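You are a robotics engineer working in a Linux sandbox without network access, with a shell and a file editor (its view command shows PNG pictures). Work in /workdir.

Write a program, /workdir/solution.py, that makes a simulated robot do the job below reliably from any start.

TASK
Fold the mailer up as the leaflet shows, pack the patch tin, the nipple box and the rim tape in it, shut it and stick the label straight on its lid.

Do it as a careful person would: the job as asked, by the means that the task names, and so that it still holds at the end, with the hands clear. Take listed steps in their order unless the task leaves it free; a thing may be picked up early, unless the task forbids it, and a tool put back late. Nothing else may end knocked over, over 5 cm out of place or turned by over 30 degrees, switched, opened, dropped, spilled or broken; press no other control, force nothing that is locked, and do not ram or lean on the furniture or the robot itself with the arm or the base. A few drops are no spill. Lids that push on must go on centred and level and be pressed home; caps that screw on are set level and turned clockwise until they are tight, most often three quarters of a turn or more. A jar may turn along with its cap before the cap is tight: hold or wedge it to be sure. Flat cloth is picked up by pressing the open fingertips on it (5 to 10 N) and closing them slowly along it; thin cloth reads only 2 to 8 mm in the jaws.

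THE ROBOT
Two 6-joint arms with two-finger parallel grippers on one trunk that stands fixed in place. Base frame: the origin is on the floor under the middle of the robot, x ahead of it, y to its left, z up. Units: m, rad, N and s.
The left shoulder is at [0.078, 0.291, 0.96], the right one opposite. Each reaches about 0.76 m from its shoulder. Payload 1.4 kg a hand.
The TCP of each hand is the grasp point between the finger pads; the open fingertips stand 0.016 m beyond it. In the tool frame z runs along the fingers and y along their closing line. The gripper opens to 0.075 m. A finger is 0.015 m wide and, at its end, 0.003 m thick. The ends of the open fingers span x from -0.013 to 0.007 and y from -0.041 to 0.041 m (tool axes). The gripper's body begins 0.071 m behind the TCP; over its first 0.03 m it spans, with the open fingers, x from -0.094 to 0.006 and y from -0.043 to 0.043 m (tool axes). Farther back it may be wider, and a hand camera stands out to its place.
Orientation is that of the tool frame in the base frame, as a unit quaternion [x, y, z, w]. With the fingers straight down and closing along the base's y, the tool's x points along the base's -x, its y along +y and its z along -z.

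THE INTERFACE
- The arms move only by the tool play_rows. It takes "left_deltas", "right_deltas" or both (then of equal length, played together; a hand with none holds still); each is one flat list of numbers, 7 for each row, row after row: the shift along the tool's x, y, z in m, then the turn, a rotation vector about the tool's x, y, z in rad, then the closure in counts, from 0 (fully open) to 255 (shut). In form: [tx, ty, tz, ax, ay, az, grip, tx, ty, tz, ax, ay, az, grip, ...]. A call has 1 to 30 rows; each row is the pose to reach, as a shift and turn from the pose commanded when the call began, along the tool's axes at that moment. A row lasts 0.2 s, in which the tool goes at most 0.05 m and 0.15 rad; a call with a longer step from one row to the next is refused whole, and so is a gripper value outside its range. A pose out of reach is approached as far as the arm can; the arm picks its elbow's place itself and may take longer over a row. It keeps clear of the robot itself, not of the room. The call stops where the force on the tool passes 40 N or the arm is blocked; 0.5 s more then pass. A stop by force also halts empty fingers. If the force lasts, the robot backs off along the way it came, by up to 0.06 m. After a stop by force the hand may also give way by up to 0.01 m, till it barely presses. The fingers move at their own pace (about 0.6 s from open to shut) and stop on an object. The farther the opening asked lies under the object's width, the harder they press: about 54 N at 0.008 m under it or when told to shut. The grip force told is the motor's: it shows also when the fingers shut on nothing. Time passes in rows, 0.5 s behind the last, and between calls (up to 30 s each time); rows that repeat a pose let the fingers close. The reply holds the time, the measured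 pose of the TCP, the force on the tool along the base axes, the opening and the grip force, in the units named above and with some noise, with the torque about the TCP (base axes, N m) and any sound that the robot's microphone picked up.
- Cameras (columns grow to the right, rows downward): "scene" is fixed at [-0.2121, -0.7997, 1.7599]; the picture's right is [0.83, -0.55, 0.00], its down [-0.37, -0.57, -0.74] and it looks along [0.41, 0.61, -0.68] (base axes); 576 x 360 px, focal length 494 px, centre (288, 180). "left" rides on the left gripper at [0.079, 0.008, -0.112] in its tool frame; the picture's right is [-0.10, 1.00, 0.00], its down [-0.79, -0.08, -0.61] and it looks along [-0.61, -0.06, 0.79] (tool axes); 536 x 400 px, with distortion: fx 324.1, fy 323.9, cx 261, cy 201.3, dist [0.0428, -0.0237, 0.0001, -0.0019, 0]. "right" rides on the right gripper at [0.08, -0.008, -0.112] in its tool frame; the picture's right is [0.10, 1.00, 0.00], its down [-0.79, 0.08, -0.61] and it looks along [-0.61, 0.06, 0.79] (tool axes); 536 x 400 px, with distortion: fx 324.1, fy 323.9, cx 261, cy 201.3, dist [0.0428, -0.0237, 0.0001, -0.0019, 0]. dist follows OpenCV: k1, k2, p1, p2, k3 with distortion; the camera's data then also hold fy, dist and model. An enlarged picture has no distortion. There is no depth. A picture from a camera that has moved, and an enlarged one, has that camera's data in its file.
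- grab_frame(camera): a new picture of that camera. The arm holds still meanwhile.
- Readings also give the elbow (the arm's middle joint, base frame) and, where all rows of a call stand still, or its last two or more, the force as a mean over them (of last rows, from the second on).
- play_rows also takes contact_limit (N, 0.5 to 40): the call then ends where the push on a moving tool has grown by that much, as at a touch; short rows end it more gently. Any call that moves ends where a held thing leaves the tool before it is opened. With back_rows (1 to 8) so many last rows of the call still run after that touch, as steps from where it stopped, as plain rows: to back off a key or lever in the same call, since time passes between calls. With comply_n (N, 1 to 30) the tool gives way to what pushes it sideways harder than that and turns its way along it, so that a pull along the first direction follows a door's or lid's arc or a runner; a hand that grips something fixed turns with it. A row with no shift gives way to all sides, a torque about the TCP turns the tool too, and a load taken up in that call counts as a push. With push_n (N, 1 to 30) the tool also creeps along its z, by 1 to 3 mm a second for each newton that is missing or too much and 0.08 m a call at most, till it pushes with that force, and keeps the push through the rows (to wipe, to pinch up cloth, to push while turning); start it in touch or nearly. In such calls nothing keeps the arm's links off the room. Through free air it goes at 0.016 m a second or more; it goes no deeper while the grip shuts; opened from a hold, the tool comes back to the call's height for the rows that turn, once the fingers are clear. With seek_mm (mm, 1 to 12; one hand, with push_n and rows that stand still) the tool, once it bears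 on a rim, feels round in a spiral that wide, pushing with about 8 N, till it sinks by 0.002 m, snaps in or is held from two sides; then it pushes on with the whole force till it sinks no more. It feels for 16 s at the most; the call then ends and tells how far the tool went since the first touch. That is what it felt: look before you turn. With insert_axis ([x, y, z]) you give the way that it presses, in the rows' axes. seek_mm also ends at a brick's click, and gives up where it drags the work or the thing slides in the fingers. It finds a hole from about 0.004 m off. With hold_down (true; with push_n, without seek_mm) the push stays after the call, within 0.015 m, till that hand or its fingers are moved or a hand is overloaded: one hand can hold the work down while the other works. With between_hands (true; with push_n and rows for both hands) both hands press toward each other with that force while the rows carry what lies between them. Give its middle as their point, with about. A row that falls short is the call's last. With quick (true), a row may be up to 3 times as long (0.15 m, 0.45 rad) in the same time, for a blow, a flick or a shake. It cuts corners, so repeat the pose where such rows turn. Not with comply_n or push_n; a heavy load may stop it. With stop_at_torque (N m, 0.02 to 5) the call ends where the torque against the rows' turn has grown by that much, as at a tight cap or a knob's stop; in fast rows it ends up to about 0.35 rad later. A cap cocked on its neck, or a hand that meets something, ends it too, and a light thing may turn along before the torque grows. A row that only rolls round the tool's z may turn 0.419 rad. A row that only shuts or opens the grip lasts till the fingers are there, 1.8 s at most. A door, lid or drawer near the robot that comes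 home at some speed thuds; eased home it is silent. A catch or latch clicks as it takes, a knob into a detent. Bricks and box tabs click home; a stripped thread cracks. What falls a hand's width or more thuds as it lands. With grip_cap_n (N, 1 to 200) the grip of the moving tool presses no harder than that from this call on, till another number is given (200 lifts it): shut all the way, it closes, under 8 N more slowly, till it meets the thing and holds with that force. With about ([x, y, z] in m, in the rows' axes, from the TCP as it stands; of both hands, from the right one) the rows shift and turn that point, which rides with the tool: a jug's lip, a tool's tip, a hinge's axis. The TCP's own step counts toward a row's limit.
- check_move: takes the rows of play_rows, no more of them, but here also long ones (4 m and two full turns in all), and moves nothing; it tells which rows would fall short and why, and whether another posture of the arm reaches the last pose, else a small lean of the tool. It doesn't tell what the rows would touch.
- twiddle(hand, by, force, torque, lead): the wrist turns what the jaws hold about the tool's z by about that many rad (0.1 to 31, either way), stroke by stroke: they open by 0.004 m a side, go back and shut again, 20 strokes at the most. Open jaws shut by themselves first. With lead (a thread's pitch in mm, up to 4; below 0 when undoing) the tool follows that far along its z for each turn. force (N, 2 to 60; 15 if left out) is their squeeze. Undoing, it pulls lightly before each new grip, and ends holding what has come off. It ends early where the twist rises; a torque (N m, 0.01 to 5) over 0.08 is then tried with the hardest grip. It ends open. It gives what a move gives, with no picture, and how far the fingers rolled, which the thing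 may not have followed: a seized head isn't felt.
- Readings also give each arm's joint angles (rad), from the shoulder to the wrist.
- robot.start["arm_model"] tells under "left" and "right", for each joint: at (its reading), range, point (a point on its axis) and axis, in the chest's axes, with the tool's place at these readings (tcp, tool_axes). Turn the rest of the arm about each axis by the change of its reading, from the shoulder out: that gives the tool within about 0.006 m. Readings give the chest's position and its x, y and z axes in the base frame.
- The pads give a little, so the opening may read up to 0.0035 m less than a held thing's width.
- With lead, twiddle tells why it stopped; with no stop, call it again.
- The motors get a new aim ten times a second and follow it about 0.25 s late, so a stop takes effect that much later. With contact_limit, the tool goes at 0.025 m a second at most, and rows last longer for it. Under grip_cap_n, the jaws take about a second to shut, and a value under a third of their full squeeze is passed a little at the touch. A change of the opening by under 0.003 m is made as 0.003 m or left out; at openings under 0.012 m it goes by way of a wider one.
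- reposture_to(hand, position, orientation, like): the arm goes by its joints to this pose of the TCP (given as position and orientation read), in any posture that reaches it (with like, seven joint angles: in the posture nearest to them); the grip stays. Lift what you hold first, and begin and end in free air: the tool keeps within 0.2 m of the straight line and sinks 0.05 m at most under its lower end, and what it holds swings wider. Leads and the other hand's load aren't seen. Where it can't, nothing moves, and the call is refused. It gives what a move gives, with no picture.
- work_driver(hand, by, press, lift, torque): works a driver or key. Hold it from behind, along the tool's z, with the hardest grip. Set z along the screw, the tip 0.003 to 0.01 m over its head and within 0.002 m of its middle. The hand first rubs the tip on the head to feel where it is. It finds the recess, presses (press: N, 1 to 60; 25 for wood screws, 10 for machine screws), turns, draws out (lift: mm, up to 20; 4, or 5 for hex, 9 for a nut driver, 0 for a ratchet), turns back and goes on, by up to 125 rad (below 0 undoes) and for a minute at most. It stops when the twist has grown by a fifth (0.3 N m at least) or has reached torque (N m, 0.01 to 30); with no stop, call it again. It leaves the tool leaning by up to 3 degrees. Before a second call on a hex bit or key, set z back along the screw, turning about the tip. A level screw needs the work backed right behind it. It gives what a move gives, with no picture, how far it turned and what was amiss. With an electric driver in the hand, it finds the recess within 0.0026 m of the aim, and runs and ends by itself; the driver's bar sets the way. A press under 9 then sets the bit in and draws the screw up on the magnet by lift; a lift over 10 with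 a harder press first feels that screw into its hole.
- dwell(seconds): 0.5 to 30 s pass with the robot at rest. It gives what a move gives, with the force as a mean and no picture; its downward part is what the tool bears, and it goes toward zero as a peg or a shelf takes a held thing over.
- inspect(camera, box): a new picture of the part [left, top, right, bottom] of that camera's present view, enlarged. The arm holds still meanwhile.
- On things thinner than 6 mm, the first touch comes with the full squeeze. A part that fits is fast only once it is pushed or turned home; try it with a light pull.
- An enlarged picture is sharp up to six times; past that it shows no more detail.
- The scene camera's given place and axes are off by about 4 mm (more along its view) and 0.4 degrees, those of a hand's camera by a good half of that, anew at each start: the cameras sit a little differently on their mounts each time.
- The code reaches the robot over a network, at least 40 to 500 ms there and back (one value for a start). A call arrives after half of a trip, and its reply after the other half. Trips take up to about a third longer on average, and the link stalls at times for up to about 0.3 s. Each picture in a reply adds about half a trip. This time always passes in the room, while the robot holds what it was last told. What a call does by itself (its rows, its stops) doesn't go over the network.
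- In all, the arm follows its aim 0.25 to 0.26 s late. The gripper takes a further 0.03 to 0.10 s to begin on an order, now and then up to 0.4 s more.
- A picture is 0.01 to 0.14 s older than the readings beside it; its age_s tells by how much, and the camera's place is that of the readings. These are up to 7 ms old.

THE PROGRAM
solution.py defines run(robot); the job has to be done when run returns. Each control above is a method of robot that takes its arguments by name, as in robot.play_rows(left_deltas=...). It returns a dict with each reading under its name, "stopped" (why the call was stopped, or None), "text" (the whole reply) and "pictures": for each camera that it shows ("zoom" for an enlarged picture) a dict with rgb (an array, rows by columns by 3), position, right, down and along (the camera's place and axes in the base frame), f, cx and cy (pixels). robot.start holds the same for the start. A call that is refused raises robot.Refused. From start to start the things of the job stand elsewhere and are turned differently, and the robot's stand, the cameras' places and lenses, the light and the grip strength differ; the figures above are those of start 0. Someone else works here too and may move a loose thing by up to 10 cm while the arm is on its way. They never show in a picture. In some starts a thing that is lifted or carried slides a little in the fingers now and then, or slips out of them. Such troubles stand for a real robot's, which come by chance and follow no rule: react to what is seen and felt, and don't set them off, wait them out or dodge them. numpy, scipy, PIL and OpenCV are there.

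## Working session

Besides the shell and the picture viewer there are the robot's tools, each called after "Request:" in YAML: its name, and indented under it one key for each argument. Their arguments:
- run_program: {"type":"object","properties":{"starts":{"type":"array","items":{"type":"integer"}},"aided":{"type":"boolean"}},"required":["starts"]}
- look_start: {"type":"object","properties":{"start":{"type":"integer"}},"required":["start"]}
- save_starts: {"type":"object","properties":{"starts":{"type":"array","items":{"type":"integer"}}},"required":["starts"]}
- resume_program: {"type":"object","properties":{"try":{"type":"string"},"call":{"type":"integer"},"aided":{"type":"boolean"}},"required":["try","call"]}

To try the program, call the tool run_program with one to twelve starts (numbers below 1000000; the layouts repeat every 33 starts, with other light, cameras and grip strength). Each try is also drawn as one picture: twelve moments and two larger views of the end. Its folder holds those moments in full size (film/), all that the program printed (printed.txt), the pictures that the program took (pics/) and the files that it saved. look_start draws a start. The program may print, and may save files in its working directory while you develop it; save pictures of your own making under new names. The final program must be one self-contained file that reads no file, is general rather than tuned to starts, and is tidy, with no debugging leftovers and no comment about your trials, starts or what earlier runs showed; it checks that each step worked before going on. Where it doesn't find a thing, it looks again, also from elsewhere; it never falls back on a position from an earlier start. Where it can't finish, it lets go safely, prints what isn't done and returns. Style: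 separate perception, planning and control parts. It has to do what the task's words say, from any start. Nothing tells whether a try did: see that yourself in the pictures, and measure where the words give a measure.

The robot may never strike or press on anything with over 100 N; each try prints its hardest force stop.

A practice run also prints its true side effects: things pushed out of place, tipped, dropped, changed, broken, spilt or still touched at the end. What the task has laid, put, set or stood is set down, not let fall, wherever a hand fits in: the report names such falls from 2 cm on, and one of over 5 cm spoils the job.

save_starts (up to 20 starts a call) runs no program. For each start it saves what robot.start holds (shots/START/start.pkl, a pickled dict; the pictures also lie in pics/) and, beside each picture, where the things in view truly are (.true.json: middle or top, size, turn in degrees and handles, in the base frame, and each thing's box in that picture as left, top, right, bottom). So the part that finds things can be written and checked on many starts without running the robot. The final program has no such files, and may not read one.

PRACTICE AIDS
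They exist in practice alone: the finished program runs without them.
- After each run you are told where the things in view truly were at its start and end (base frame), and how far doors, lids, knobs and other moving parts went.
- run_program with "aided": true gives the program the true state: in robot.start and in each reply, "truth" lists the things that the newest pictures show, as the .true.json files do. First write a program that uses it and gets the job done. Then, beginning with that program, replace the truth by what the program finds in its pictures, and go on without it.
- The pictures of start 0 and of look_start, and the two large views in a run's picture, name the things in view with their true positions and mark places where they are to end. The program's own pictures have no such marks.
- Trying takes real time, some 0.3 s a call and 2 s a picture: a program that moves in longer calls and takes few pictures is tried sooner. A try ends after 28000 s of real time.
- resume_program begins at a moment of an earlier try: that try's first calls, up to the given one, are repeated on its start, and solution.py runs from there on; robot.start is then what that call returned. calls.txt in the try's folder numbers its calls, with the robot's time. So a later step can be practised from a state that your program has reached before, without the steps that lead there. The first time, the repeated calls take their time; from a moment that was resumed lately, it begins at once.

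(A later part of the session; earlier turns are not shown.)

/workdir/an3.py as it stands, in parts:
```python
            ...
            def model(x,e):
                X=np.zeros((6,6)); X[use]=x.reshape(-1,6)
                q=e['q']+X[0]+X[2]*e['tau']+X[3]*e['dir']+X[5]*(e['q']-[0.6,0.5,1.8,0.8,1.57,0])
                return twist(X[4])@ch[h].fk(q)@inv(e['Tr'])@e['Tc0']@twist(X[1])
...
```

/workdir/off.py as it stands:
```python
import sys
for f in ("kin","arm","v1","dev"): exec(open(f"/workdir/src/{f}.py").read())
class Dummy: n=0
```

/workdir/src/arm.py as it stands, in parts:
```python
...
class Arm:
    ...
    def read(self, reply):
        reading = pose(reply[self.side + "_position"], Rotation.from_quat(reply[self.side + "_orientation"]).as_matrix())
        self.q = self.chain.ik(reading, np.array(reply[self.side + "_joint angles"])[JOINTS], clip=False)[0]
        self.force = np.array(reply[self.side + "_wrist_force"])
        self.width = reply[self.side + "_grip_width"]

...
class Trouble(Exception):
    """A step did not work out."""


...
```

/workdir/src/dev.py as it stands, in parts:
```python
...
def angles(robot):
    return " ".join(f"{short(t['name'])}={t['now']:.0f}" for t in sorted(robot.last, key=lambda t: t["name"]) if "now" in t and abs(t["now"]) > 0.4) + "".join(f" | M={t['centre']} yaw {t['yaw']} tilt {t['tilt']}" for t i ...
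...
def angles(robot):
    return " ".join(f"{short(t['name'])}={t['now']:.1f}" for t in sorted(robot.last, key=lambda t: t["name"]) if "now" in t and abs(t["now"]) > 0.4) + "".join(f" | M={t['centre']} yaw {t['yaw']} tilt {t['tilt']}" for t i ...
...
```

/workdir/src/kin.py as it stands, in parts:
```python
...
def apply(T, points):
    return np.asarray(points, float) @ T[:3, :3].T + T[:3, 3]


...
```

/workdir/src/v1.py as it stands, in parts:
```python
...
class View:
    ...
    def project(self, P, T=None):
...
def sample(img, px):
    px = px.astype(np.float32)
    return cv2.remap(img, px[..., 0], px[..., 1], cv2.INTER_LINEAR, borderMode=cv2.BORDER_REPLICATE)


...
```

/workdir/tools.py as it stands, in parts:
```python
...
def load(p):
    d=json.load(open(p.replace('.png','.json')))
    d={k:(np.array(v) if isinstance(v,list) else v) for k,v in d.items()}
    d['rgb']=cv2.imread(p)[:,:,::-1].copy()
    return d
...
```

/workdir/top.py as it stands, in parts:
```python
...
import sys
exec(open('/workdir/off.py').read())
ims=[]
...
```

Request:
resume_program:
  try: "runs/007_start3"
  call: 17
  aided: true

```text
start 3: the program ran to its end; ended at 67 s after 20 calls; force stops 0; side effects: none; picture: runs/025_start3/film.png
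truly, at the start (base frame, m): mailer middle [0.408, 0.012, 0.731], turned -91.0 degrees; patch tin middle [0.557, -0.332, 0.742], turned 161.0 degrees; mailer inside top [0.412, 0.012, 0.733], turned -91.0 degrees; nipple box middle [0.583, -0.265, 0.742], turned 152.0 degrees; rim tape middle [0.616, -0.198, 0.742], turned 157.0 degrees; label middle [0.422, 0.416, 0.805], turned -115.0 degrees; mailer left front ear middle [0.318, 0.123, 0.731], turned to -0.0 degrees (shut 90.0, open 0.0); mailer left outer wall middle [0.409, 0.137, 0.731], turned to -0.0 degrees (shut 90.0, open 0.0); mailer front wall middle [0.315, 0.013, 0.731], turned to 0.0 degrees (shut 90.0, open 0.0); mailer left wall top middle [0.41, 0.177, 0.731], turned to 0.0 degrees (shut 90.0, open 0.0); mailer left inner wall middle [0.41, 0.216, 0.731], turned to 0.0 degrees (shut 90.0, open 0.0); mailer left back ear middle [0.501, 0.121, 0.731], turned to 0.0 degrees (shut 90.0, open 0.0); mailer right front ear middle [0.315, -0.097, 0.731], turned to -0.0 degrees (shut 90.0, open 0.0); mailer back wall middle [0.501, 0.011, 0.731], turned to -0.0 degrees (shut 90.0, open 0.0); mailer right outer wall middle [0.406, -0.113, 0.731], turned to -0.0 degrees (shut 90.0, open 0.0); mailer left lid wing middle [0.593, 0.114, 0.731], turned to 0.0 degrees (shut 90.0, open 0.0)
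truly, at the end (base frame, m): mailer middle [0.408, 0.012, 0.731], turned -91.0 degrees; patch tin middle [0.557, -0.332, 0.742], turned 161.0 degrees; mailer inside top [0.412, 0.012, 0.733], turned -91.0 degrees; nipple box middle [0.583, -0.265, 0.742], turned 152.0 degrees; rim tape middle [0.616, -0.198, 0.742], turned 157.0 degrees; label middle [0.422, 0.416, 0.805], turned -115.0 degrees; mailer right front ear middle [0.315, -0.097, 0.731], turned to -0.0 degrees (shut 90.0, open 0.0); mailer front wall middle [0.315, 0.013, 0.731], turned to 0.0 degrees (shut 90.0, open 0.0); mailer right outer wall middle [0.406, -0.113, 0.731], turned to -0.0 degrees (shut 90.0, open 0.0); mailer right wall top middle [0.406, -0.153, 0.731], turned to 0.0 degrees (shut 90.0, open 0.0); mailer right inner wall middle [0.405, -0.192, 0.731], turned to 0.0 degrees (shut 90.0, open 0.0); mailer right back ear middle [0.498, -0.099, 0.731], turned to 0.0 degrees (shut 90.0, open 0.0); mailer left front ear middle [0.318, 0.123, 0.731], turned to -0.0 degrees (shut 90.0, open 0.0); mailer back wall middle [0.501, 0.011, 0.731], turned to -0.0 degrees (shut 90.0, open 0.0); mailer left outer wall middle [0.409, 0.137, 0.731], turned to -0.0 degrees (shut 90.0, open 0.0); mailer left back ear middle [0.501, 0.121, 0.731], turned to 0.0 degrees (shut 90.0, open 0.0)
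truly, parts that move: mailer left front ear turns from 90 (shut) to 0 (open) degrees: -0 at the start, -0 to -0 on the way, -0 at the end; mailer left outer wall turns from 90 (shut) to 0 (open) degrees: -0 at the start, -0 to -0 on the way, -0 at the end; mailer front wall turns from 90 (shut) to 0 (open) degrees: 0 at the start, 0 to 0 on the way, 0 at the end; mailer left wall top turns from 90 (shut) to 0 (open) degrees: 0 at the start, 0 to 0 on the way, 0 at the end; mailer left inner wall turns from 90 (shut) to 0 (open) degrees: 0 at the start, 0 to 0 on the way, 0 at the end; mailer left back ear turns from 90 (shut) to 0 (open) degrees: 0 at the start, 0 to 0 on the way, 0 at the end; mailer right front ear turns from 90 (shut) to 0 (open) degrees: -0 at the start, -0 to -0 on the way, -0 at the end; mailer back wall turns from 90 (shut) to 0 (open) degrees: -0 at the start, -0 to -0 on the way, -0 at the end
[0.1 0.8 1.4]
left hand would fall short: row 8, 9, 10, 11, 12, 13, 14 (row 8: the arm would meet the other arm; short by 0.011 m and 0.0 rad; no clear posture reaches the last pose from here; it does with the tool turned by [-0.524, -0.017, 0.017] rad about the base axes)
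right hand would fall short: row 9, 10, 11, 12, 13, 14, 15, 16, 17 (row 9: the arm would meet the robot's body; short by 0.004 m and 0.0 rad; no clear posture reaches the last pose from here)
right hand would fall short: row 4, 5, 6, 7, 8, 9, 10, 11, 12, 13, 14, 15, 16, 17 (row 4: the arm would meet the robot's body; short by 0.011 m and 0.0 rad; no clear posture reaches the last pose from here)
```

```bash
cd /workdir && cat > hs.py <<'E'
exec(open('/workdir/off.py').read())
out=pickle.load(open('runs/025_start3/hand.pkl','rb'))
ims=[]
for k,(name,g,T,q,pic) in enumerate(out):
    v=View(pic)
    # rectify onto tool plane
    big=k%2==1
    S=2.0 if big else 4.0
    za=(-0.26,0.03) if big else (-0.115,0.03); ya=(-0.14,0.13) if big else ((-0.105,0.03) if name=='y' else (-0.0675,0.0675))
    zz=np.arange(za[0],za[1],0.001/S); yy=np.arange(ya[0],ya[1],0.001/S)
    Y,Z=np.meshgrid(yy,zz)
    P=np.stack([Y*0,Y,Z],-1) if name=='x' else np.stack([Y,Y*0,Z],-1)
    im=sample(v.rgb,v.project(apply(T,P)))[:,:,::-1].copy()
    im=(255*(im/255.)**0.55).astype(np.uint8)
    st=0.02 if big else 0.01
    for a in np.arange(-0.3,0.2,st):
        x=int((a-ya[0])*1000*S); z=int((a-za[0])*1000*S); c=(0,0,255) if abs(a)<1e-6 else (0,200,200)
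        for b in np.arange(-0.3,0.2,st):
            cv2.circle(im,(x,int((b-za[0])*1000*S)),1,(0,0,255) if abs(a)<1e-6 or abs(b)<1e-6 else (0,255,255),-1)
        cv2.putText(im,f"{a*1000:.0f}",(x-10,10),0,0.33,c,1); cv2.putText(im,f"{a*1000:.0f}",(0,z+3),0,0.33,c,1)
    ims.append(cv2.resize(im,(540,580)))
cv2.imwrite('v/a.png',np.vstack([np.hstack(ims[0::2]),np.hstack(ims[1::2])]))
E
python3 hs.py
```

```text
(no output)
```

View /workdir/v/a.png

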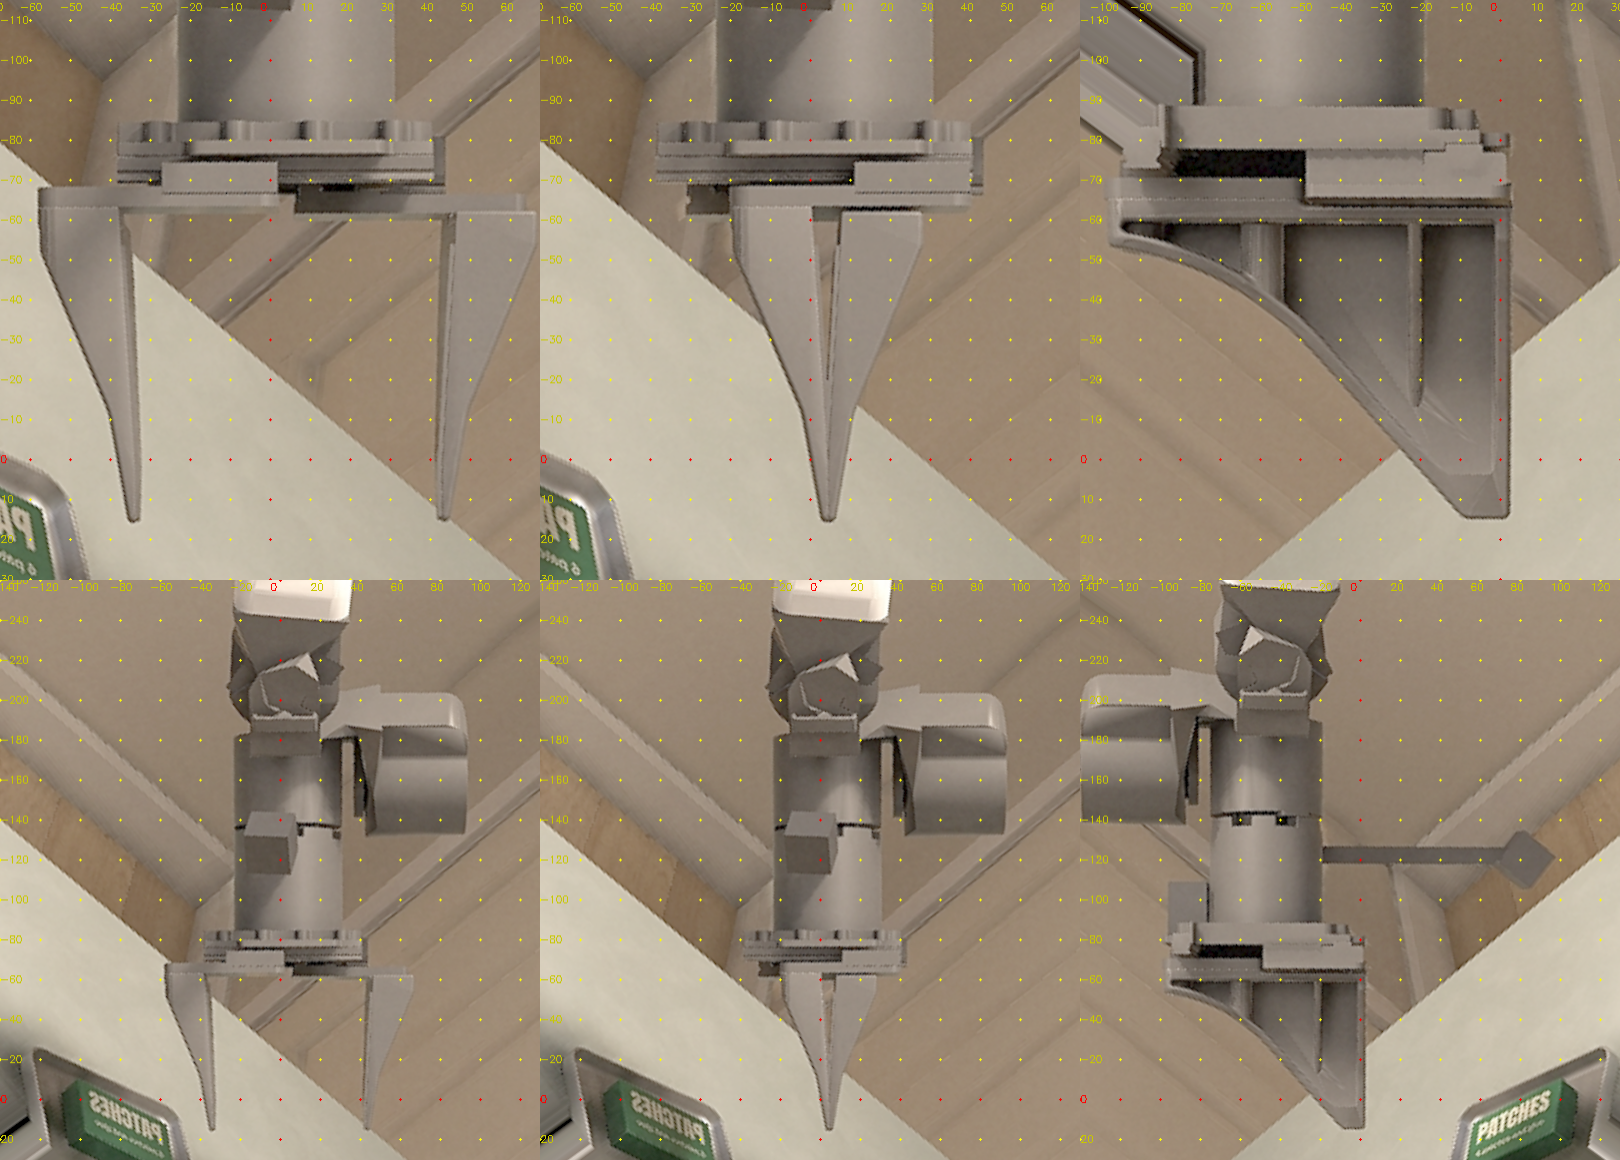

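```bash
cd /workdir && mkdir -p p && cat > p/a_geo.py <<'E'
"""Folds a mailer, packs three spares in it, shuts it and labels it.

Parts: geometry, models (arm, mailer, free space), control, perception, planning, and the job itself.
Lengths are in metres; fold angles are in degrees, all other angles in radians.
"""
import itertools

import cv2
import numpy as np
from scipy.optimize import least_squares
from scipy.spatial.transform import Rotation

MM = 0.001
EX, EY, EZ = np.eye(3)


class Trouble(Exception):
    """A step did not work out."""


# ---------------------------------------------------------------- geometry (all of it takes arrays of things)

def vec(*parts):
    return np.stack(np.broadcast_arrays(*parts), -1).astype(float)


def dot(a, b):
    return np.sum(a * b, -1)


def norm(a):
    return np.linalg.norm(a, axis=-1)


def unit(a):
    return np.asarray(a, float) / (norm(a)[..., None] + 1e-12)


def sind(degrees):
    return np.sin(np.radians(degrees))


def cosd(degrees):
    return np.cos(np.radians(degrees))


def rot(turn):
    turn = np.asarray(turn, float)
    return Rotation.from_rotvec(turn.reshape(-1, 3)).as_matrix().reshape(turn.shape[:-1] + (3, 3))


def rotvec(R):
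    return Rotation.from_matrix(R.reshape(-1, 3, 3)).as_rotvec().reshape(R.shape[:-2] + (3,))


def pose(position=(0, 0, 0), R=np.eye(3)):
    position = np.asarray(position, float)
    T = np.zeros(np.broadcast_shapes(position.shape[:-1], R.shape[:-2]) + (4, 4))
    T[..., :3, :3], T[..., :3, 3], T[..., 3, 3] = R, position, 1
    return T


def shift(x=0.0, y=0.0, z=0.0):
    return pose(vec(x, y, z))


def turn(axis, degrees):
    return pose(R=rot(np.radians(degrees)[..., None] * axis))


def inv(T):
    R = np.swapaxes(T[..., :3, :3], -1, -2)
    return pose(-(R @ T[..., :3, 3:])[..., 0], R)


def place(T, point):
    """One point for each pose."""
    return (T[..., :3, :3] @ np.asarray(point, float)[..., None])[..., 0] + T[..., :3, 3]


def apply(T, points):
    """A list of points for each pose."""
    return points @ np.swapaxes(T[..., :3, :3], -1, -2) + T[..., None, :3, 3]


def twist(x):
    return pose(x[..., :3], rot(x[..., 3:]))


def untwist(T):
    return np.concatenate([T[..., :3, 3], rotvec(T[..., :3, :3])], -1)


def axes(z, toward):
    """The orientation with this z whose x leans toward the given direction."""
    z = unit(z)
    x = unit(toward - z * dot(np.asarray(toward, float), z)[..., None])
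    z = np.broadcast_to(z, x.shape)
    return np.stack([x, np.cross(z, x), z], -1)


def heading(T):
    return np.degrees(np.arctan2(T[..., 1, 0], T[..., 0, 0]))


def wrap(degrees, period=360):
    return (degrees + period / 2) % period - period / 2


def gap(A, B):
    """Distance and angle between poses."""
    x = untwist(inv(A) @ B)
    return norm(x[..., :3]), norm(x[..., 3:])


def blend(A, B, share):
    return A @ twist(np.asarray(share, float)[..., None] * untwist(inv(A) @ B))


def grid(*ranges):
    """All combinations of the values, as one array for each range."""
    return np.array(list(itertools.product(*ranges)), float).T


def rim_points(polygon, step):
    """Points along a closed polygon's sides, and each side's direction."""
    points, ways = [], []
    for a, b in zip(polygon, np.roll(polygon, -1, 0)):
        count = max(1, round(norm(b - a) / step))
        points += [a + (b - a) * (i + 0.5) / count for i in range(count)]
        ways += [unit(b - a)] * count
    return np.array(points), np.array(ways)


def inside(polygon, points):
    """Which of the plane points lie within the polygon."""
    result = np.zeros(points.shape[:-1], bool)
    x, y = points[..., 0], points[..., 1]
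    for (ax, ay), (bx, by) in zip(polygon, np.roll(polygon, -1, 0)):
        if ay != by:
            result ^= ((ay > y) != (by > y)) & (x < ax + (y - ay) * (bx - ax) / (by - ay))
    return result


def block_points(T, size, step=0.015):
    """Points on the top and sides of a block that stands on the origin of T."""
    points = grid(*[np.linspace(-s / 2, s / 2, max(2, round(s / step) + 1)) for s in size]).T
    outer = (np.abs(points[:, :2]) > np.array(size[:2]) / 2 - 1e-6).any(1) | (points[:, 2] > size[2] / 2 - 1e-6)
    return apply(T, points[outer] + [0, 0, size[2] / 2])

E
cat > p/b_arm.py <<'E'

# ---------------------------------------------------------------- model of the arms

JOINTS = [0, 1, 3, 4, 5, 6]
OPEN = 75 * MM
TIP = np.array([1, 0, 16]) * MM

# An arm's errors: joint zeros, camera mount (shift, turn), foot shift, foot tilt.
ERROR_MEAN = np.array([0, 5, 8, 5, 0, 0, 0, 1, 2, 2, 0, 0, 6, 0, 0, 0, -20]) / 1000
ERROR_SPREAD = np.array([15, 10, 8, 35, 40, 40, 2.7, 2.2, 2.5, 4, 4, 4, 6, 3, 3, 6, 5]) / 1000
FLEX = np.array([0.7, 0.9, 10.3, 12.6, 0]) / 1000
MASSES = np.array([1.2, 0.9, 0.4, 0.4, 0.8])


class Linkage:
    """Closed-form kinematics. Angles: swing, lift, elbow, wrist pitch, wrist side, roll."""

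    def __init__(self, model, chest):
        points = apply(chest, np.array(model["point"])[JOINTS])
        ways = unit(np.array(model["axis"])[JOINTS] @ chest[:3, :3].T)
        u, _, vt = np.linalg.svd(np.array(model["tool_axes"]).T)
        tool = chest @ pose(model["tcp"], u @ vt)
        along = np.linalg.lstsq(np.stack([ways[4], -ways[5]], 1), points[5] - points[4], rcond=None)[0][0]
        wrist = points[4] + along * ways[4]
        self.wrist = place(inv(tool), wrist)
        self.foot = points[0]
        self.shoulder = np.array([norm((points[1] - points[0])[:2]), points[1][2]])
        self.links = norm(np.array([points[2] - points[1], points[3] - points[2], wrist - points[3]]))
        mirror = np.sign(ways[0][2])
        signs = np.array([mirror, 1, 1, 1, mirror, mirror])
        zeros = np.array([0, 0, 0.24, -0.24, np.pi / 2, 0])
        self.limits = np.sort((np.array(model["range"])[JOINTS] - zeros[:, None]) * signs[:, None], 1)

    @staticmethod
    def plane(swing):
        ahead = vec(np.cos(swing), np.sin(swing), 0)
        return ahead, np.cross(EZ, ahead), lambda a: np.sin(a)[..., None] * ahead + np.cos(a)[..., None] * EZ

    def forward(self, q):
        """The tool's pose; the places of shoulder, elbow, knuckle and wrist; the axes of the last five joints."""
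        ahead, left, along = self.plane(q[..., 0])
        pitches = np.cumsum(q[..., 1:4], -1)
        joints = [self.foot * [1, 1, 0] + self.shoulder[0] * ahead + self.shoulder[1] * EZ]
        for i in range(3):
            joints.append(joints[-1] + self.links[i] * along(pitches[..., i]))
        across = along(pitches[..., 2] + np.pi / 2)
        z = np.cos(q[..., 4:5]) * along(pitches[..., 2]) - np.sin(q[..., 4:5]) * left
        R = axes(z, np.cos(q[..., 5:]) * across + np.sin(q[..., 5:]) * np.cross(z, across))
        return pose(joints[3] - R @ self.wrist, R), np.stack(joints, -2), np.stack([left, left, left, across, z], -2)

    def inverse(self, T):
        """Angles for the poses; one that is too far gets an elbow angle below zero."""
        x, z, wrist = T[..., :3, 0], T[..., :3, 2], place(T, self.wrist)
        swing = np.arctan2(wrist[..., 1] - self.foot[1], wrist[..., 0] - self.foot[0])
        ahead, left, along = self.plane(swing)
        pitch = np.arctan2(dot(z, ahead), z[..., 2]) % (2 * np.pi)
        span = wrist - self.links[2] * along(pitch) - self.foot * [1, 1, 0] - self.shoulder[0] * ahead - self.shoulder[1] * EZ
        upper, lower = self.links[:2]
        cosine = (dot(span, span) - upper ** 2 - lower ** 2) / (2 * upper * lower)
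        elbow = np.arccos(np.clip(cosine, -1, 1))
        lift = (np.arctan2(dot(span, ahead), span[..., 2]) + 1) % (2 * np.pi) - 1
        lift = lift - np.arctan2(lower * np.sin(elbow), upper + lower * np.cos(elbow))
        across = along(pitch + np.pi / 2)
        return vec(swing, lift, elbow - np.maximum(cosine - 1, 0), pitch - lift - elbow,
                   -np.arcsin(np.clip(dot(z, left), -1, 1)), np.arctan2(dot(np.cross(across, x), z), dot(across, x)))

    def room(self, q):
        """How far (rad) the postures stay from the limits and from a stretched elbow or a wrist turned square."""
        room = np.minimum(q - self.limits[:, 0], self.limits[:, 1] - q)
        room[..., 2] = np.minimum(room[..., 2], (q[..., 2] - 0.25) / 2)
        room[..., 4] -= 0.15
        return room.min(-1)


class Arm:
    """One arm: what it was told, what it reads, and where its hand truly is."""

    def __init__(self, side, start):
        self.side = side
        self.sign = 1 if side == "left" else -1
        self.linkage = Linkage(start["arm_model"][side], pose(start["chest position"], np.array(start["chest axes"]).T))
        self.errors = ERROR_MEAN.copy()
        self.mount = None
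        self.read(start)
        self.aim_q = self.q
        self.opening = OPEN

    def read(self, reply):
        R = Rotation.from_quat(reply[self.side + "_orientation"]).as_matrix()
        self.q = self.linkage.inverse(pose(reply[self.side + "_position"], R))
        self.force = np.array(reply[self.side + "_wrist_force"])
        self.width = reply[self.side + "_grip_width"]
        self.squeeze = reply[self.side + "_grasp_force"]

    def bend(self, q, errors):
        """What the links' angles have beyond the motors' readings."""
        T, joints, ways = self.linkage.forward(q)
        hand = place(T, self.linkage.wrist + [0.02, 0, 0.05])[..., None, :]
        centres = np.concatenate([(joints[..., :2, :] + joints[..., 1:3, :]) / 2, joints[..., 2:, :], hand], -2)
        moments = np.cumsum((centres * MASSES[:, None])[..., ::-1, :], -2)[..., ::-1, :]
        levers = moments - np.cumsum(MASSES[::-1])[::-1, None] * joints[..., [0, 1, 2, 3, 3], :]
        sag = FLEX * -9.81 * np.cross(ways, levers)[..., 2]
        return errors[:6] + np.concatenate([0 * sag[..., :1], sag], -1)

    def footing(self, errors):
        R, foot = rot([errors[15], errors[16], 0]), self.linkage.foot
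        return pose(foot - R @ foot + errors[12:15], R)

    def true(self, q, errors=None):
        errors = self.errors if errors is None else errors
        return self.footing(errors) @ self.linkage.forward(q + self.bend(q, errors))[0]

    def camera(self, q, errors=None):
        errors = self.errors if errors is None else errors
        return self.true(q, errors) @ self.mount @ twist(errors[6:12])

    def solve(self, T):
        """Motor angles that put the hand truly at the poses."""
        links = self.linkage.inverse(inv(self.footing(self.errors)) @ T)
        return links - self.bend(links, self.errors)

    @property
    def at(self):
        return self.true(self.q)

    @property
    def aim(self):
        return self.true(self.aim_q)

E
cat > p/c_model.py <<'E'

# ---------------------------------------------------------------- model of the mailer
# Its frame: x to its right, y to its back, z up, from the middle of the base panel.
# A panel's frame: x from its crease outward, y out of its inner face, z along the crease.

CARD = 3 * MM
SIDES = (1, -1)


class Panel:
    def __init__(self, parent, crease, outward, outline):
        self.parent = parent
        out = vec(*outward, 0)
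        self.flat = pose(vec(*crease, 0) * MM, np.stack([out, EZ, np.cross(out, EZ)], 1))
        shape = apply(inv(self.flat), vec(*np.array(outline).T, 0) * MM)[:, [0, 2]]
        self.shape = shape if cv2.contourArea(shape.astype(np.float32) * 1000, True) > 0 else shape[::-1]
        self.length, self.low, self.high = shape[:, 0].max(), shape[:, 1].min(), shape[:, 1].max()
        face = grid(np.arange(shape[:, 0].min() + 0.008, self.length, 0.012), np.arange(self.low + 0.008, self.high, 0.012)).T
        self.points = self.lift(np.vstack([rim_points(self.shape, 0.008)[0], face[inside(self.shape, face)]]))

    @staticmethod
    def lift(points, height=0.0):
        return vec(points[..., 0], height, points[..., 1])


def cut_blank():
    """The die line in mm. Panels at the sides are named with their side: 1 right, -1 left."""
    def whole(half):
        return half + [(-x, y) for x, y in half[::-1] if x]

    panels = {
        "base": Panel(None, (0, 0), (1, 0), whole([(88.2, -56.5), (88.2, 56.5)])),
        "front": Panel("base", (0, -56.5), (0, -1),
                       whole([(84.8, -56.5), (84.8, -129.2), (11, -129.2), (9.3, -123.4), (5.3, -119.5), (0, -118.2)])),
        "back": Panel("base", (0, 56.5), (0, 1), whole([(84.8, 56.5), (84.8, 129.2)])),
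        "lid": Panel("back", (0, 129.2), (0, 1), whole([(76.6, 129.2), (76.6, 237.5)])),
        "flap": Panel("lid", (0, 237.5), (0, 1),
                      whole([(71.9, 237.5), (71.9, 283), (70.5, 291), (65.4, 299), (58, 303.8), (50, 305.3)]))}
    ear = [(84.8, 60), (132, 60), (136, 64), (136, 111), (111, 125.2), (84.8, 127)]
    wing = [(76.6, 131.8), (87, 133.3), (94.2, 135.8), (107.5, 143), (117.5, 151.6), (129.2, 164.2), (139.5, 178.3),
            (139.5, 209.5), (76.6, 231.5)]
    strips = {"outer": [(88.2, 56.4), (93, 57.7), (161.3, 57.7)], "top": [(161.3, 53.5), (168, 53.3)],
              "inner": [(168, 53.3), (237, 50.5), (237, 41), (239.5, 38.5), (239.5, 21), (237, 18.5)]}
    for side in SIDES:
        for wall, end in (("front", -1), ("back", 1)):
            panels[wall + " ear", side] = Panel(wall, (84.8 * side, 88 * end), (side, 0), np.array(ear) * [side, end])
        panels["wing", side] = Panel("lid", (76.6 * side, 194), (side, 0), np.array(wing) * [side, 1])
        parent = "base"
        for name, half in strips.items():
            outline = np.array(half + [(x, -y) for x, y in half[::-1]]) * [side, 1]
            panels[name, side] = Panel(parent, (half[0][0] * side, 0), (side, 0), outline)
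            parent = name, side
    return panels


PANELS = cut_blank()
CREASES = list(PANELS)[1:]
LINKS = {name: inv(PANELS[PANELS[name].parent].flat) @ PANELS[name].flat for name in CREASES}


class Mailer:
    """The mailer's pose and fold angles."""

    def __init__(self, T, angles=None):
        self.T = T
        self.angles = angles or dict.fromkeys(CREASES, 0.0)

    def __getitem__(self, name):
        return self.angles[name]

    def bent(self, changes, T=None):
        return Mailer(self.T if T is None else T, {**self.angles, **changes})

    def frames(self):
        frames = {"base": self.T @ PANELS["base"].flat}
        for name in CREASES:
            frames[name] = frames[PANELS[name].parent] @ LINKS[name] @ turn(EZ, self.angles[name])
        return frames

    def frame(self, name):
        if name == "base":
            return self.T @ PANELS["base"].flat
        return self.crease(name) @ turn(EZ, self.angles[name])

    def crease(self, name):
        """The panel's frame as if it were not folded."""
        return self.frame(PANELS[name].parent) @ LINKS[name]

    def points(self, only=None, without=()):
        frames = self.frames()
        return np.vstack([apply(frames[name], PANELS[name].points) for name in only or PANELS if name not in without])

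E
cat > p/d_space.py <<'E'

# ---------------------------------------------------------------- model of the free space

STAND_FRONT, STAND_TOP = 0.115, 0.905
LINK_RADIUS = 0.04


def finger_distance(P, opening):
    """Rough signed distance of points in the tool frame from the fingers."""
    x, y, up = P[..., 0], np.abs(P[..., 1]) - opening / 2, 0.016 - P[..., 2]
    slant = np.minimum((-x - 0.0045 - up) * 0.71, (-x + 0.06 - 2.2 * up) * 0.41)
    outer = np.minimum(y - 0.003 - 0.17 * up, 0.028) if False else y - 0.003 - np.maximum(0.17 * up, 0.33 * up - 0.0045)
    return np.maximum.reduce([-up, up - 0.08, x - 0.0065, -x - 0.094, slant, 0.04 * up - y, outer])


def body_distance(P, opening):
    """Rough signed distance of points in the tool frame from the gripper's body, its motor and the camera."""
    x, y, z = P[..., 0], np.abs(P[..., 1]), P[..., 2]
    plate = np.maximum.reduce([np.abs(x + 0.044) - 0.05, y - np.maximum(0.043, opening / 2 + 0.024), np.abs(z + 0.075) - 0.013])
    motor = np.maximum(np.hypot(x + 0.044, y) - 0.03, np.abs(z + 0.14) - 0.055)
    camera = np.maximum.reduce([np.abs(x - 0.042) - 0.057, y - 0.02, np.abs(z + 0.12) - 0.016])
    return np.minimum.reduce([plate, motor, camera])


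def link_distance(P, a, b):
    """Distance of points from the arm's link between a and b."""
    way, rel = (b - a)[..., None, :], P - a[..., None, :]
    along = np.clip(dot(rel, way) / dot(way, way), 0, 1)
    return norm(rel - along[..., None] * way) - LINK_RADIUS


def hand_points(opening):
    """Points on the hand in the tool frame; the first eight are the fingertips' corners."""
    half = opening / 2 / MM
    wide = max(43, half + 24)
    fingers = [(x, s * (half + y), z) for xs, ys, z in (((-4.5, 6.5), (0, 3), 16), ((-29, 6.5), (1, 8), -12),
                                                        ((-56, -25, 6.5), (2, 17), -40), ((-93, -44, 6.5), (3, 22), -54))
               for x in xs for y in ys for s in SIDES]
    plate = grid((-94, -60, -27, 6.5), (-wide, -wide / 2, 0, wide / 2, wide), (-66, -88)).T
    angle, z = grid(np.arange(0, 360, 45), (-110, -135, -160, -190))
    camera = grid((20, 60, 99), (-20, 20), (-104, -136)).T
    return np.vstack([fingers, plate, vec(-44 + 30 * cosd(angle), 30 * sind(angle), z), camera]) * MM


class Space:
    """Tells how much clearance postures have from the table, the robot and the things that stand about."""

    def __init__(self, table):
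        self.table = table
        self.things = {}

    def fixed(self, without=()):
        return np.vstack([np.zeros((0, 3))] + [points for name, points in self.things.items() if name not in without])

    def own_margin(self, arm, q, T, opening):
        """Clearance from the joints' limits, the table (but for the fingertips) and the robot's stand."""
        hand = apply(T, hand_points(opening))
        joints = arm.linkage.forward(q)[1][..., 2:, :]
        stand = lambda P: np.maximum(P[..., 0] - STAND_FRONT, P[..., 2] - STAND_TOP).min(-1)
        low = hand[..., 8:, 2] - self.table
        low[..., :8] += 0.01
        return np.minimum.reduce([arm.linkage.room(q) * 0.12, low.min(-1), joints[..., 2].min(-1) - self.table - LINK_RADIUS,
                                  stand(hand) - 0.018, stand(joints) - LINK_RADIUS - 0.018])

    @staticmethod
    def hand_margin(T, opening, points, fingers=True):
        """Clearance of the hand from the points."""
        if not len(points):
            return np.full(T.shape[:-2], 1.0)
        local = apply(inv(T).astype(np.float32), points.astype(np.float32))
        distance = body_distance(local, opening)
        return (np.minimum(distance, finger_distance(local, opening)) if fingers else distance).min(-1)

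    def arm_margin(self, arm, q, T, opening, points, fingers=True):
        """Clearance of the hand and the forearm from the points."""
        joints, few = arm.linkage.forward(q)[1].astype(np.float32), points[::3].astype(np.float32)
        links = [link_distance(few, joints[..., i, :], joints[..., i + 1, :]).min(-1, initial=1.0) for i in (1, 2)]
        return np.minimum.reduce([self.hand_margin(T, opening, points, fingers), *links])

    @staticmethod
    def body_points(arm, q, opening):
        """Points on an arm's hand and links."""
        joints = arm.linkage.forward(q)[1]
        spine = np.vstack([np.linspace(joints[i], joints[i + 1], count) for i, count in enumerate((4, 7, 3))])
        ball = unit(np.vstack([np.eye(3), -np.eye(3), grid(SIDES, SIDES, SIDES).T])) * LINK_RADIUS
        return np.vstack([apply(arm.true(q), hand_points(opening)), (spine[:, None] + ball).reshape(-1, 3)])

    def margin(self, arm, T, opening, points, touched=None, other=None, q=None):
        """The least of all clearances for each pose. The fingers may meet the points in `touched`;
        `other` are points on the other arm."""
        shape = T.shape[:-2]
        T = T.reshape(-1, 4, 4)
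        q = arm.solve(T) if q is None else q.reshape(-1, 6)
        result = self.own_margin(arm, q, T, opening)
        for group, fingers, spare in ((other, True, 0.018), (points, True, 0.0), (touched, False, 0.0)):
            alive = np.flatnonzero(result > -0.004)
            for i in (np.array_split(alive, len(alive) // 200 + 1) if group is not None and len(alive) else ()):
                result[i] = np.minimum(result[i], self.arm_margin(arm, q[i], T[i], opening, group, fingers) - spare)
        return result.reshape(shape)

    def route(self, arm, goal, opening, points, other, wanted=0.012):
        """Postures that lead from the arm's aim to the goal posture through free air."""
        def track(*stations):
            return np.vstack([np.linspace(a, b, 2 + int(np.abs(b - a).max() / 0.05)) for a, b in zip(stations, stations[1:])])

        def clear(q):
            T = arm.true(q)
            margin = np.minimum(self.margin(arm, T, opening, points, other=other, q=q), place(T, TIP)[:, 2] - self.table)
            away = [np.abs(q - q[i]).max(1) * 0.04 for i in (0, -1)]
            return (margin >= np.minimum.reduce([away[0] + margin[0] - 0.003, away[1] + margin[-1] - 0.003, 0 * margin + wanted])).all()

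        start, random = arm.aim_q, np.random.default_rng(0)
        if clear(track(start, goal)):
            return [goal]
        ends = arm.true(np.array([start, goal]))
        for count, shares in ((150, (0.5,)), (400, (0.1, 0.9))):
            scale = np.linspace(0.25, 1.5, count)[:, None, None]
            stray = scale * (random.normal(size=(count, len(shares), 6)) * [0.06, 0.06, 0.04, 0.25, 0.25, 0.25] + [0, 0, 0.08, 0, 0, 0])
            middle = arm.true(start + np.array(shares)[:, None] * (goal - start))
            T = pose(middle[..., :3, 3] + stray[..., :3], rot(stray[..., 3:]) @ middle[..., :3, :3])
            q = arm.solve(T)
            free = self.margin(arm, T, opening, points, other=other, q=q).min(1) > wanted
            for stations in q[free][:60]:
                if clear(track(start, *stations, goal)):
                    return [*stations, goal]
        raise Trouble(f"the {arm.side} hand finds no free way to {np.round(ends[1, :3, 3], 3)}")

E
sed -i 's/    outer = np.minimum(y - 0.003 - 0.17 \* up, 0.028) if False else y - 0.003/    outer = y - 0.003/' p/d_space.py
cat > p/e_rig.py <<'E'

# ---------------------------------------------------------------- control

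ROW = 0.2


class Rig:
    """Moves both arms along paths of true hand poses."""

    def __init__(self, robot):
        self.robot = robot
        self.left, self.right = self.arms = [Arm(side, robot.start) for side in ("left", "right")]
        self.heard = ""

    def other(self, arm):
        return self.right if arm is self.left else self.left

    def take(self, reply):
        for arm in self.arms:
            arm.read(reply)
        self.heard = reply["text"]
        return reply["stopped"] or ("out of reach" if "short by" in reply["text"] else None)

    @staticmethod
    def paced(arm, stations, speed, spin):
        """Rows of motor angles along the arm's aim and the stations, at an even pace."""
        q = np.vstack([arm.aim_q, stations])
        q = np.vstack([np.linspace(a, b, 1 + int(np.abs(b - a).max() / 0.04), endpoint=False) for a, b in zip(q, q[1:])] + [q[-1]])
        T = arm.linkage.forward(q)[0]
        distance, angle = gap(T[:-1], T[1:])
        cost = np.maximum.reduce([distance / speed, angle / spin, np.abs(np.diff(q, axis=0)).max(1) / 0.9, 0 * angle + 1e-6])
        clock = np.r_[0, np.cumsum(cost)]
        ticks = np.linspace(0, clock[-1], 1 + int(np.ceil(clock[-1] / ROW)))[1:]
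        return np.stack([np.interp(ticks, clock, joint) for joint in q.T], 1)

    def play(self, tracks, openings=None, **options):
        """Plays rows of motor angles for one arm or both; returns why that stopped early, or None."""
        count = max(len(track) for track in tracks.values())
        for first in range(0, count, 30):
            rows, index = {}, np.arange(first, min(count, first + 30))
            for arm, track in tracks.items():
                q = np.asarray(track)[np.minimum(index, len(track) - 1)]
                opening = np.atleast_1d((openings or {}).get(arm, arm.opening))
                opening = np.clip(opening[np.minimum(index, len(opening) - 1)], 0, OPEN)
                steps = untwist(inv(arm.linkage.forward(arm.aim_q)[0]) @ arm.linkage.forward(q)[0])
                rows[arm.side + "_deltas"] = np.c_[steps, 255 * (1 - opening / OPEN)].ravel().tolist()
                arm.aim_q, arm.opening = q[-1], float(opening[-1])
            stopped = self.take(self.robot.play_rows(**rows, **options))
            if stopped:
                for arm in tracks:
                    arm.aim_q = arm.q
                return stopped
        return None

    def rows(self, arm, stations, speed=0.08, spin=0.6):
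        """Rows that take the hand along straight lines through the poses."""
        T = np.concatenate([arm.aim[None], np.reshape(stations, (-1, 4, 4))])
        distance, angle = gap(T[:-1], T[1:])
        counts = 1 + np.maximum(distance / 0.015, angle / 0.08).astype(int)
        q = arm.solve(np.concatenate([blend(a, b, np.arange(1, n + 1) / n) for a, b, n in zip(T, T[1:], counts)]))
        if arm.linkage.room(q[-1]) < -0.1 or arm.linkage.room(q).min() < -0.15:
            raise Trouble(f"the {arm.side} hand cannot reach {np.round(T[-1, :3, 3], 3)}")
        return self.paced(arm, q, speed, spin)

    def move(self, arm, *stations, speed=0.08, spin=0.6, opening=None, **options):
        rows = self.rows(arm, np.concatenate([np.reshape(T, (-1, 4, 4)) for T in stations]), speed, spin)
        return self.play({arm: rows}, None if opening is None else {arm: opening}, **options)

    def swing(self, arm, postures, opening=None):
        """Goes by the joints through free air."""
        return self.play({arm: self.paced(arm, postures, 0.2, 0.68)}, None if opening is None else {arm: opening})

    def grip(self, arm, opening, **options):
        return self.play({arm: [arm.aim_q]}, {arm: opening}, **options)

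    def wait(self, seconds):
        self.take(self.robot.dwell(seconds=seconds))

E
cat > off.py <<'E'
import glob, pickle, sys, time, json
for f in sorted(glob.glob("/workdir/p/[a-y]_*.py")): exec(open(f).read())
np.set_printoptions(precision=3, suppress=True, linewidth=200)
class Dummy:
    def __init__(s, n=3): s.start = pickle.load(open(f'/workdir/shots/{n}/start.pkl', 'rb')); s.n = 0
E
python3 - <<'E'
exec(open('/workdir/off.py').read())
for n in (0,3,9):
  rig=Rig(Dummy(n))
  for a in rig.arms:
    s=rig.robot.start
    T=a.linkage.forward(a.q)[0]
    print(a.q, np.array(s[a.side+'_joint angles'])[JOINTS], T[:3,3]-s[a.side+'_position'], gap(a.true(a.solve(T)),T))
print(a.linkage.limits.T, rig.left.linkage.limits.T)
m=Mailer(shift(0.4,0,0.7315)@turn(EZ,-90.)); P=m.points(); print(P.shape,P.min(0),P.max(0))
shut=m.bent({k:90. for k in CREASES}); P=apply(inv(m.T),shut.points()); print(P.min(0),P.max(0))
sp=Space(0.73); T=pose(np.random.rand(2000,3)*[.2,.3,.1]+[.3,-.3,.8],axes(-EZ,-EX))
t=time.time(); r=sp.margin(rig.right,T,0.075,m.points()); print(time.time()-t,(r>0).mean())
E
```

```text
Traceback (most recent call last):
  File "<stdin>", line 1, in <module>
  File "<string>", line 2, in <module>
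  File "<string>", line 56, in <module>
  File "<string>", line 51, in cut_blank
  File "<string>", line 19, in __init__
  File "<string>", line 138, in inside
IndexError: index 0 is out of bounds for axis 0 with size 0
```

```bash
cd /workdir && sed -i 's/return np.array(list(itertools.product(\*ranges)), float).T/return np.array(list(itertools.product(*ranges)), float).reshape(-1, len(ranges)).T/' p/a_geo.py && python3 - <<'E'
exec(open('/workdir/off.py').read())
for n in (0,3,9):
  rig=Rig(Dummy(n))
  for a in rig.arms:
    s=rig.robot.start
    T=a.linkage.forward(a.q)[0]
    print(a.q, np.array(s[a.side+'_joint angles'])[JOINTS], T[:3,3]-s[a.side+'_position'], gap(a.true(a.solve(T)),T))
print(a.linkage.limits.T, rig.left.linkage.limits.T)
m=Mailer(shift(0.4,0,0.7315)@turn(EZ,-90.)); P=m.points(); print(P.shape,P.min(0),P.max(0))
shut=m.bent({k:90. for k in CREASES}); P=apply(inv(m.T),shut.points()); print(P.min(0),P.max(0))
sp=Space(0.73); T=pose(np.random.rand(2000,3)*[.2,.3,.1]+[.3,-.3,.8],axes(-EZ,-EX))
t=time.time(); r=sp.margin(rig.right,T,0.075,m.points()); print(time.time()-t,(r>0).mean())
E
ls runs/023_start3 runs/020_start3 runs/007_start3/pics | head -70; python3 - <<'E'
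import sys; sys.path.insert(0,'/workdir')
from tools import *
import glob
a=sorted(glob.glob('/workdir/runs/023_start3/s*.png'))[-1]; b=[f for f in sorted(glob.glob('/workdir/runs/007_start3/pics/*right.png'))]
c=sorted(glob.glob('/workdir/runs/01[6-9]_start3/s*.png'))
print(cv2.imread(a).shape)
grid([a,b[1],b[3],c[-1]],'/workdir/v/a.png',cols=2,size=(700,480))
E
```

```text
[-0.471  0.152  1.414  1.58  -0.004 -0.469] [0.473 0.152 1.653 1.34  1.576 0.471] [ 0. -0.  0.] (np.float64(8.661009588689276e-05), np.float64(0.00032438832892201153))
[-0.5    0.452  1.164  1.519  0.011 -0.496] [-0.501  0.452  1.405  1.279  1.581 -0.497] [0. 0. 0.] (np.float64(9.342603948327954e-05), np.float64(0.00035805437606652824))
[-0.567  0.325  1.339  1.475  0.005 -0.567] [0.567 0.325 1.58  1.234 1.567 0.567] [0. 0. 0.] (np.float64(9.226908574776263e-05), np.float64(0.00035613217201527035))
[-0.666  0.07   1.381  1.686  0.009 -0.664] [-0.667  0.07   1.621  1.445  1.58  -0.665] [0. 0. 0.] (np.float64(8.430498361124196e-05), np.float64(0.000303849747294622))
[ 0.364  0.456  1.161  1.516 -0.007  0.36 ] [-0.365  0.454  1.405  1.272  1.578 -0.361] [ 0. -0.  0.] (np.float64(9.354883123584926e-05), np.float64(0.0003577754970618512))
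[-0.884  0.398  1.236  1.501  0.008 -0.88 ] [-0.885  0.398  1.478  1.26   1.578 -0.881] [0. 0. 0.] (np.float64(9.384167466292302e-05), np.float64(0.0003629130041378358))
[[-2.583 -1.536 -0.205 -1.296 -1.536 -2.059]
 [ 3.019  2.059  2.814  1.776  1.536  2.059]] [[-3.019 -1.536 -0.205 -1.296 -1.536 -2.059]
 [ 2.583  2.059  2.814  1.776  1.536  2.059]]
(1565, 3) [ 0.271 -0.24   0.732] [0.705 0.24  0.732]
[-0.088 -0.058  0.   ] [0.088 0.058 0.073]
0.24117422103881836 0.948
runs/007_start3/pics:
000_left.json
000_left.png
000_right.json
000_right.png
000_scene.json
000_scene.png
004_left.json
004_left.png
006_left.json
006_left.png
009_left.json
009_left.png
013_right.json
013_right.png
015_right.json
015_right.png
018_right.json
018_right.png
020_scene.json
020_scene.png
021_zoom.json
021_zoom.png

runs/020_start3:
calls.txt
film
film.png
gripped.pkl
lifted.pkl
pics
printed.txt
s01_fork.png
s02_shut.png
s03_gripped.png
s04_th70.png
s05_free.png
s06_th90.png
s07_free.png
s08_later.png
s09_th110.png
s10_free.png
s11_th122.png
s12_free.png
s13_later.png
solution.py

runs/023_start3:
calls.txt
film
film.png
front.pkl
pics
printed.txt
s01_held.png
s02_free.png
s03_held.png
s04_free.png
s05_held.png
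s06_free.png
s07_held.png
s08_free.png
s09_later.png
solution.py
(360, 576, 3)
```

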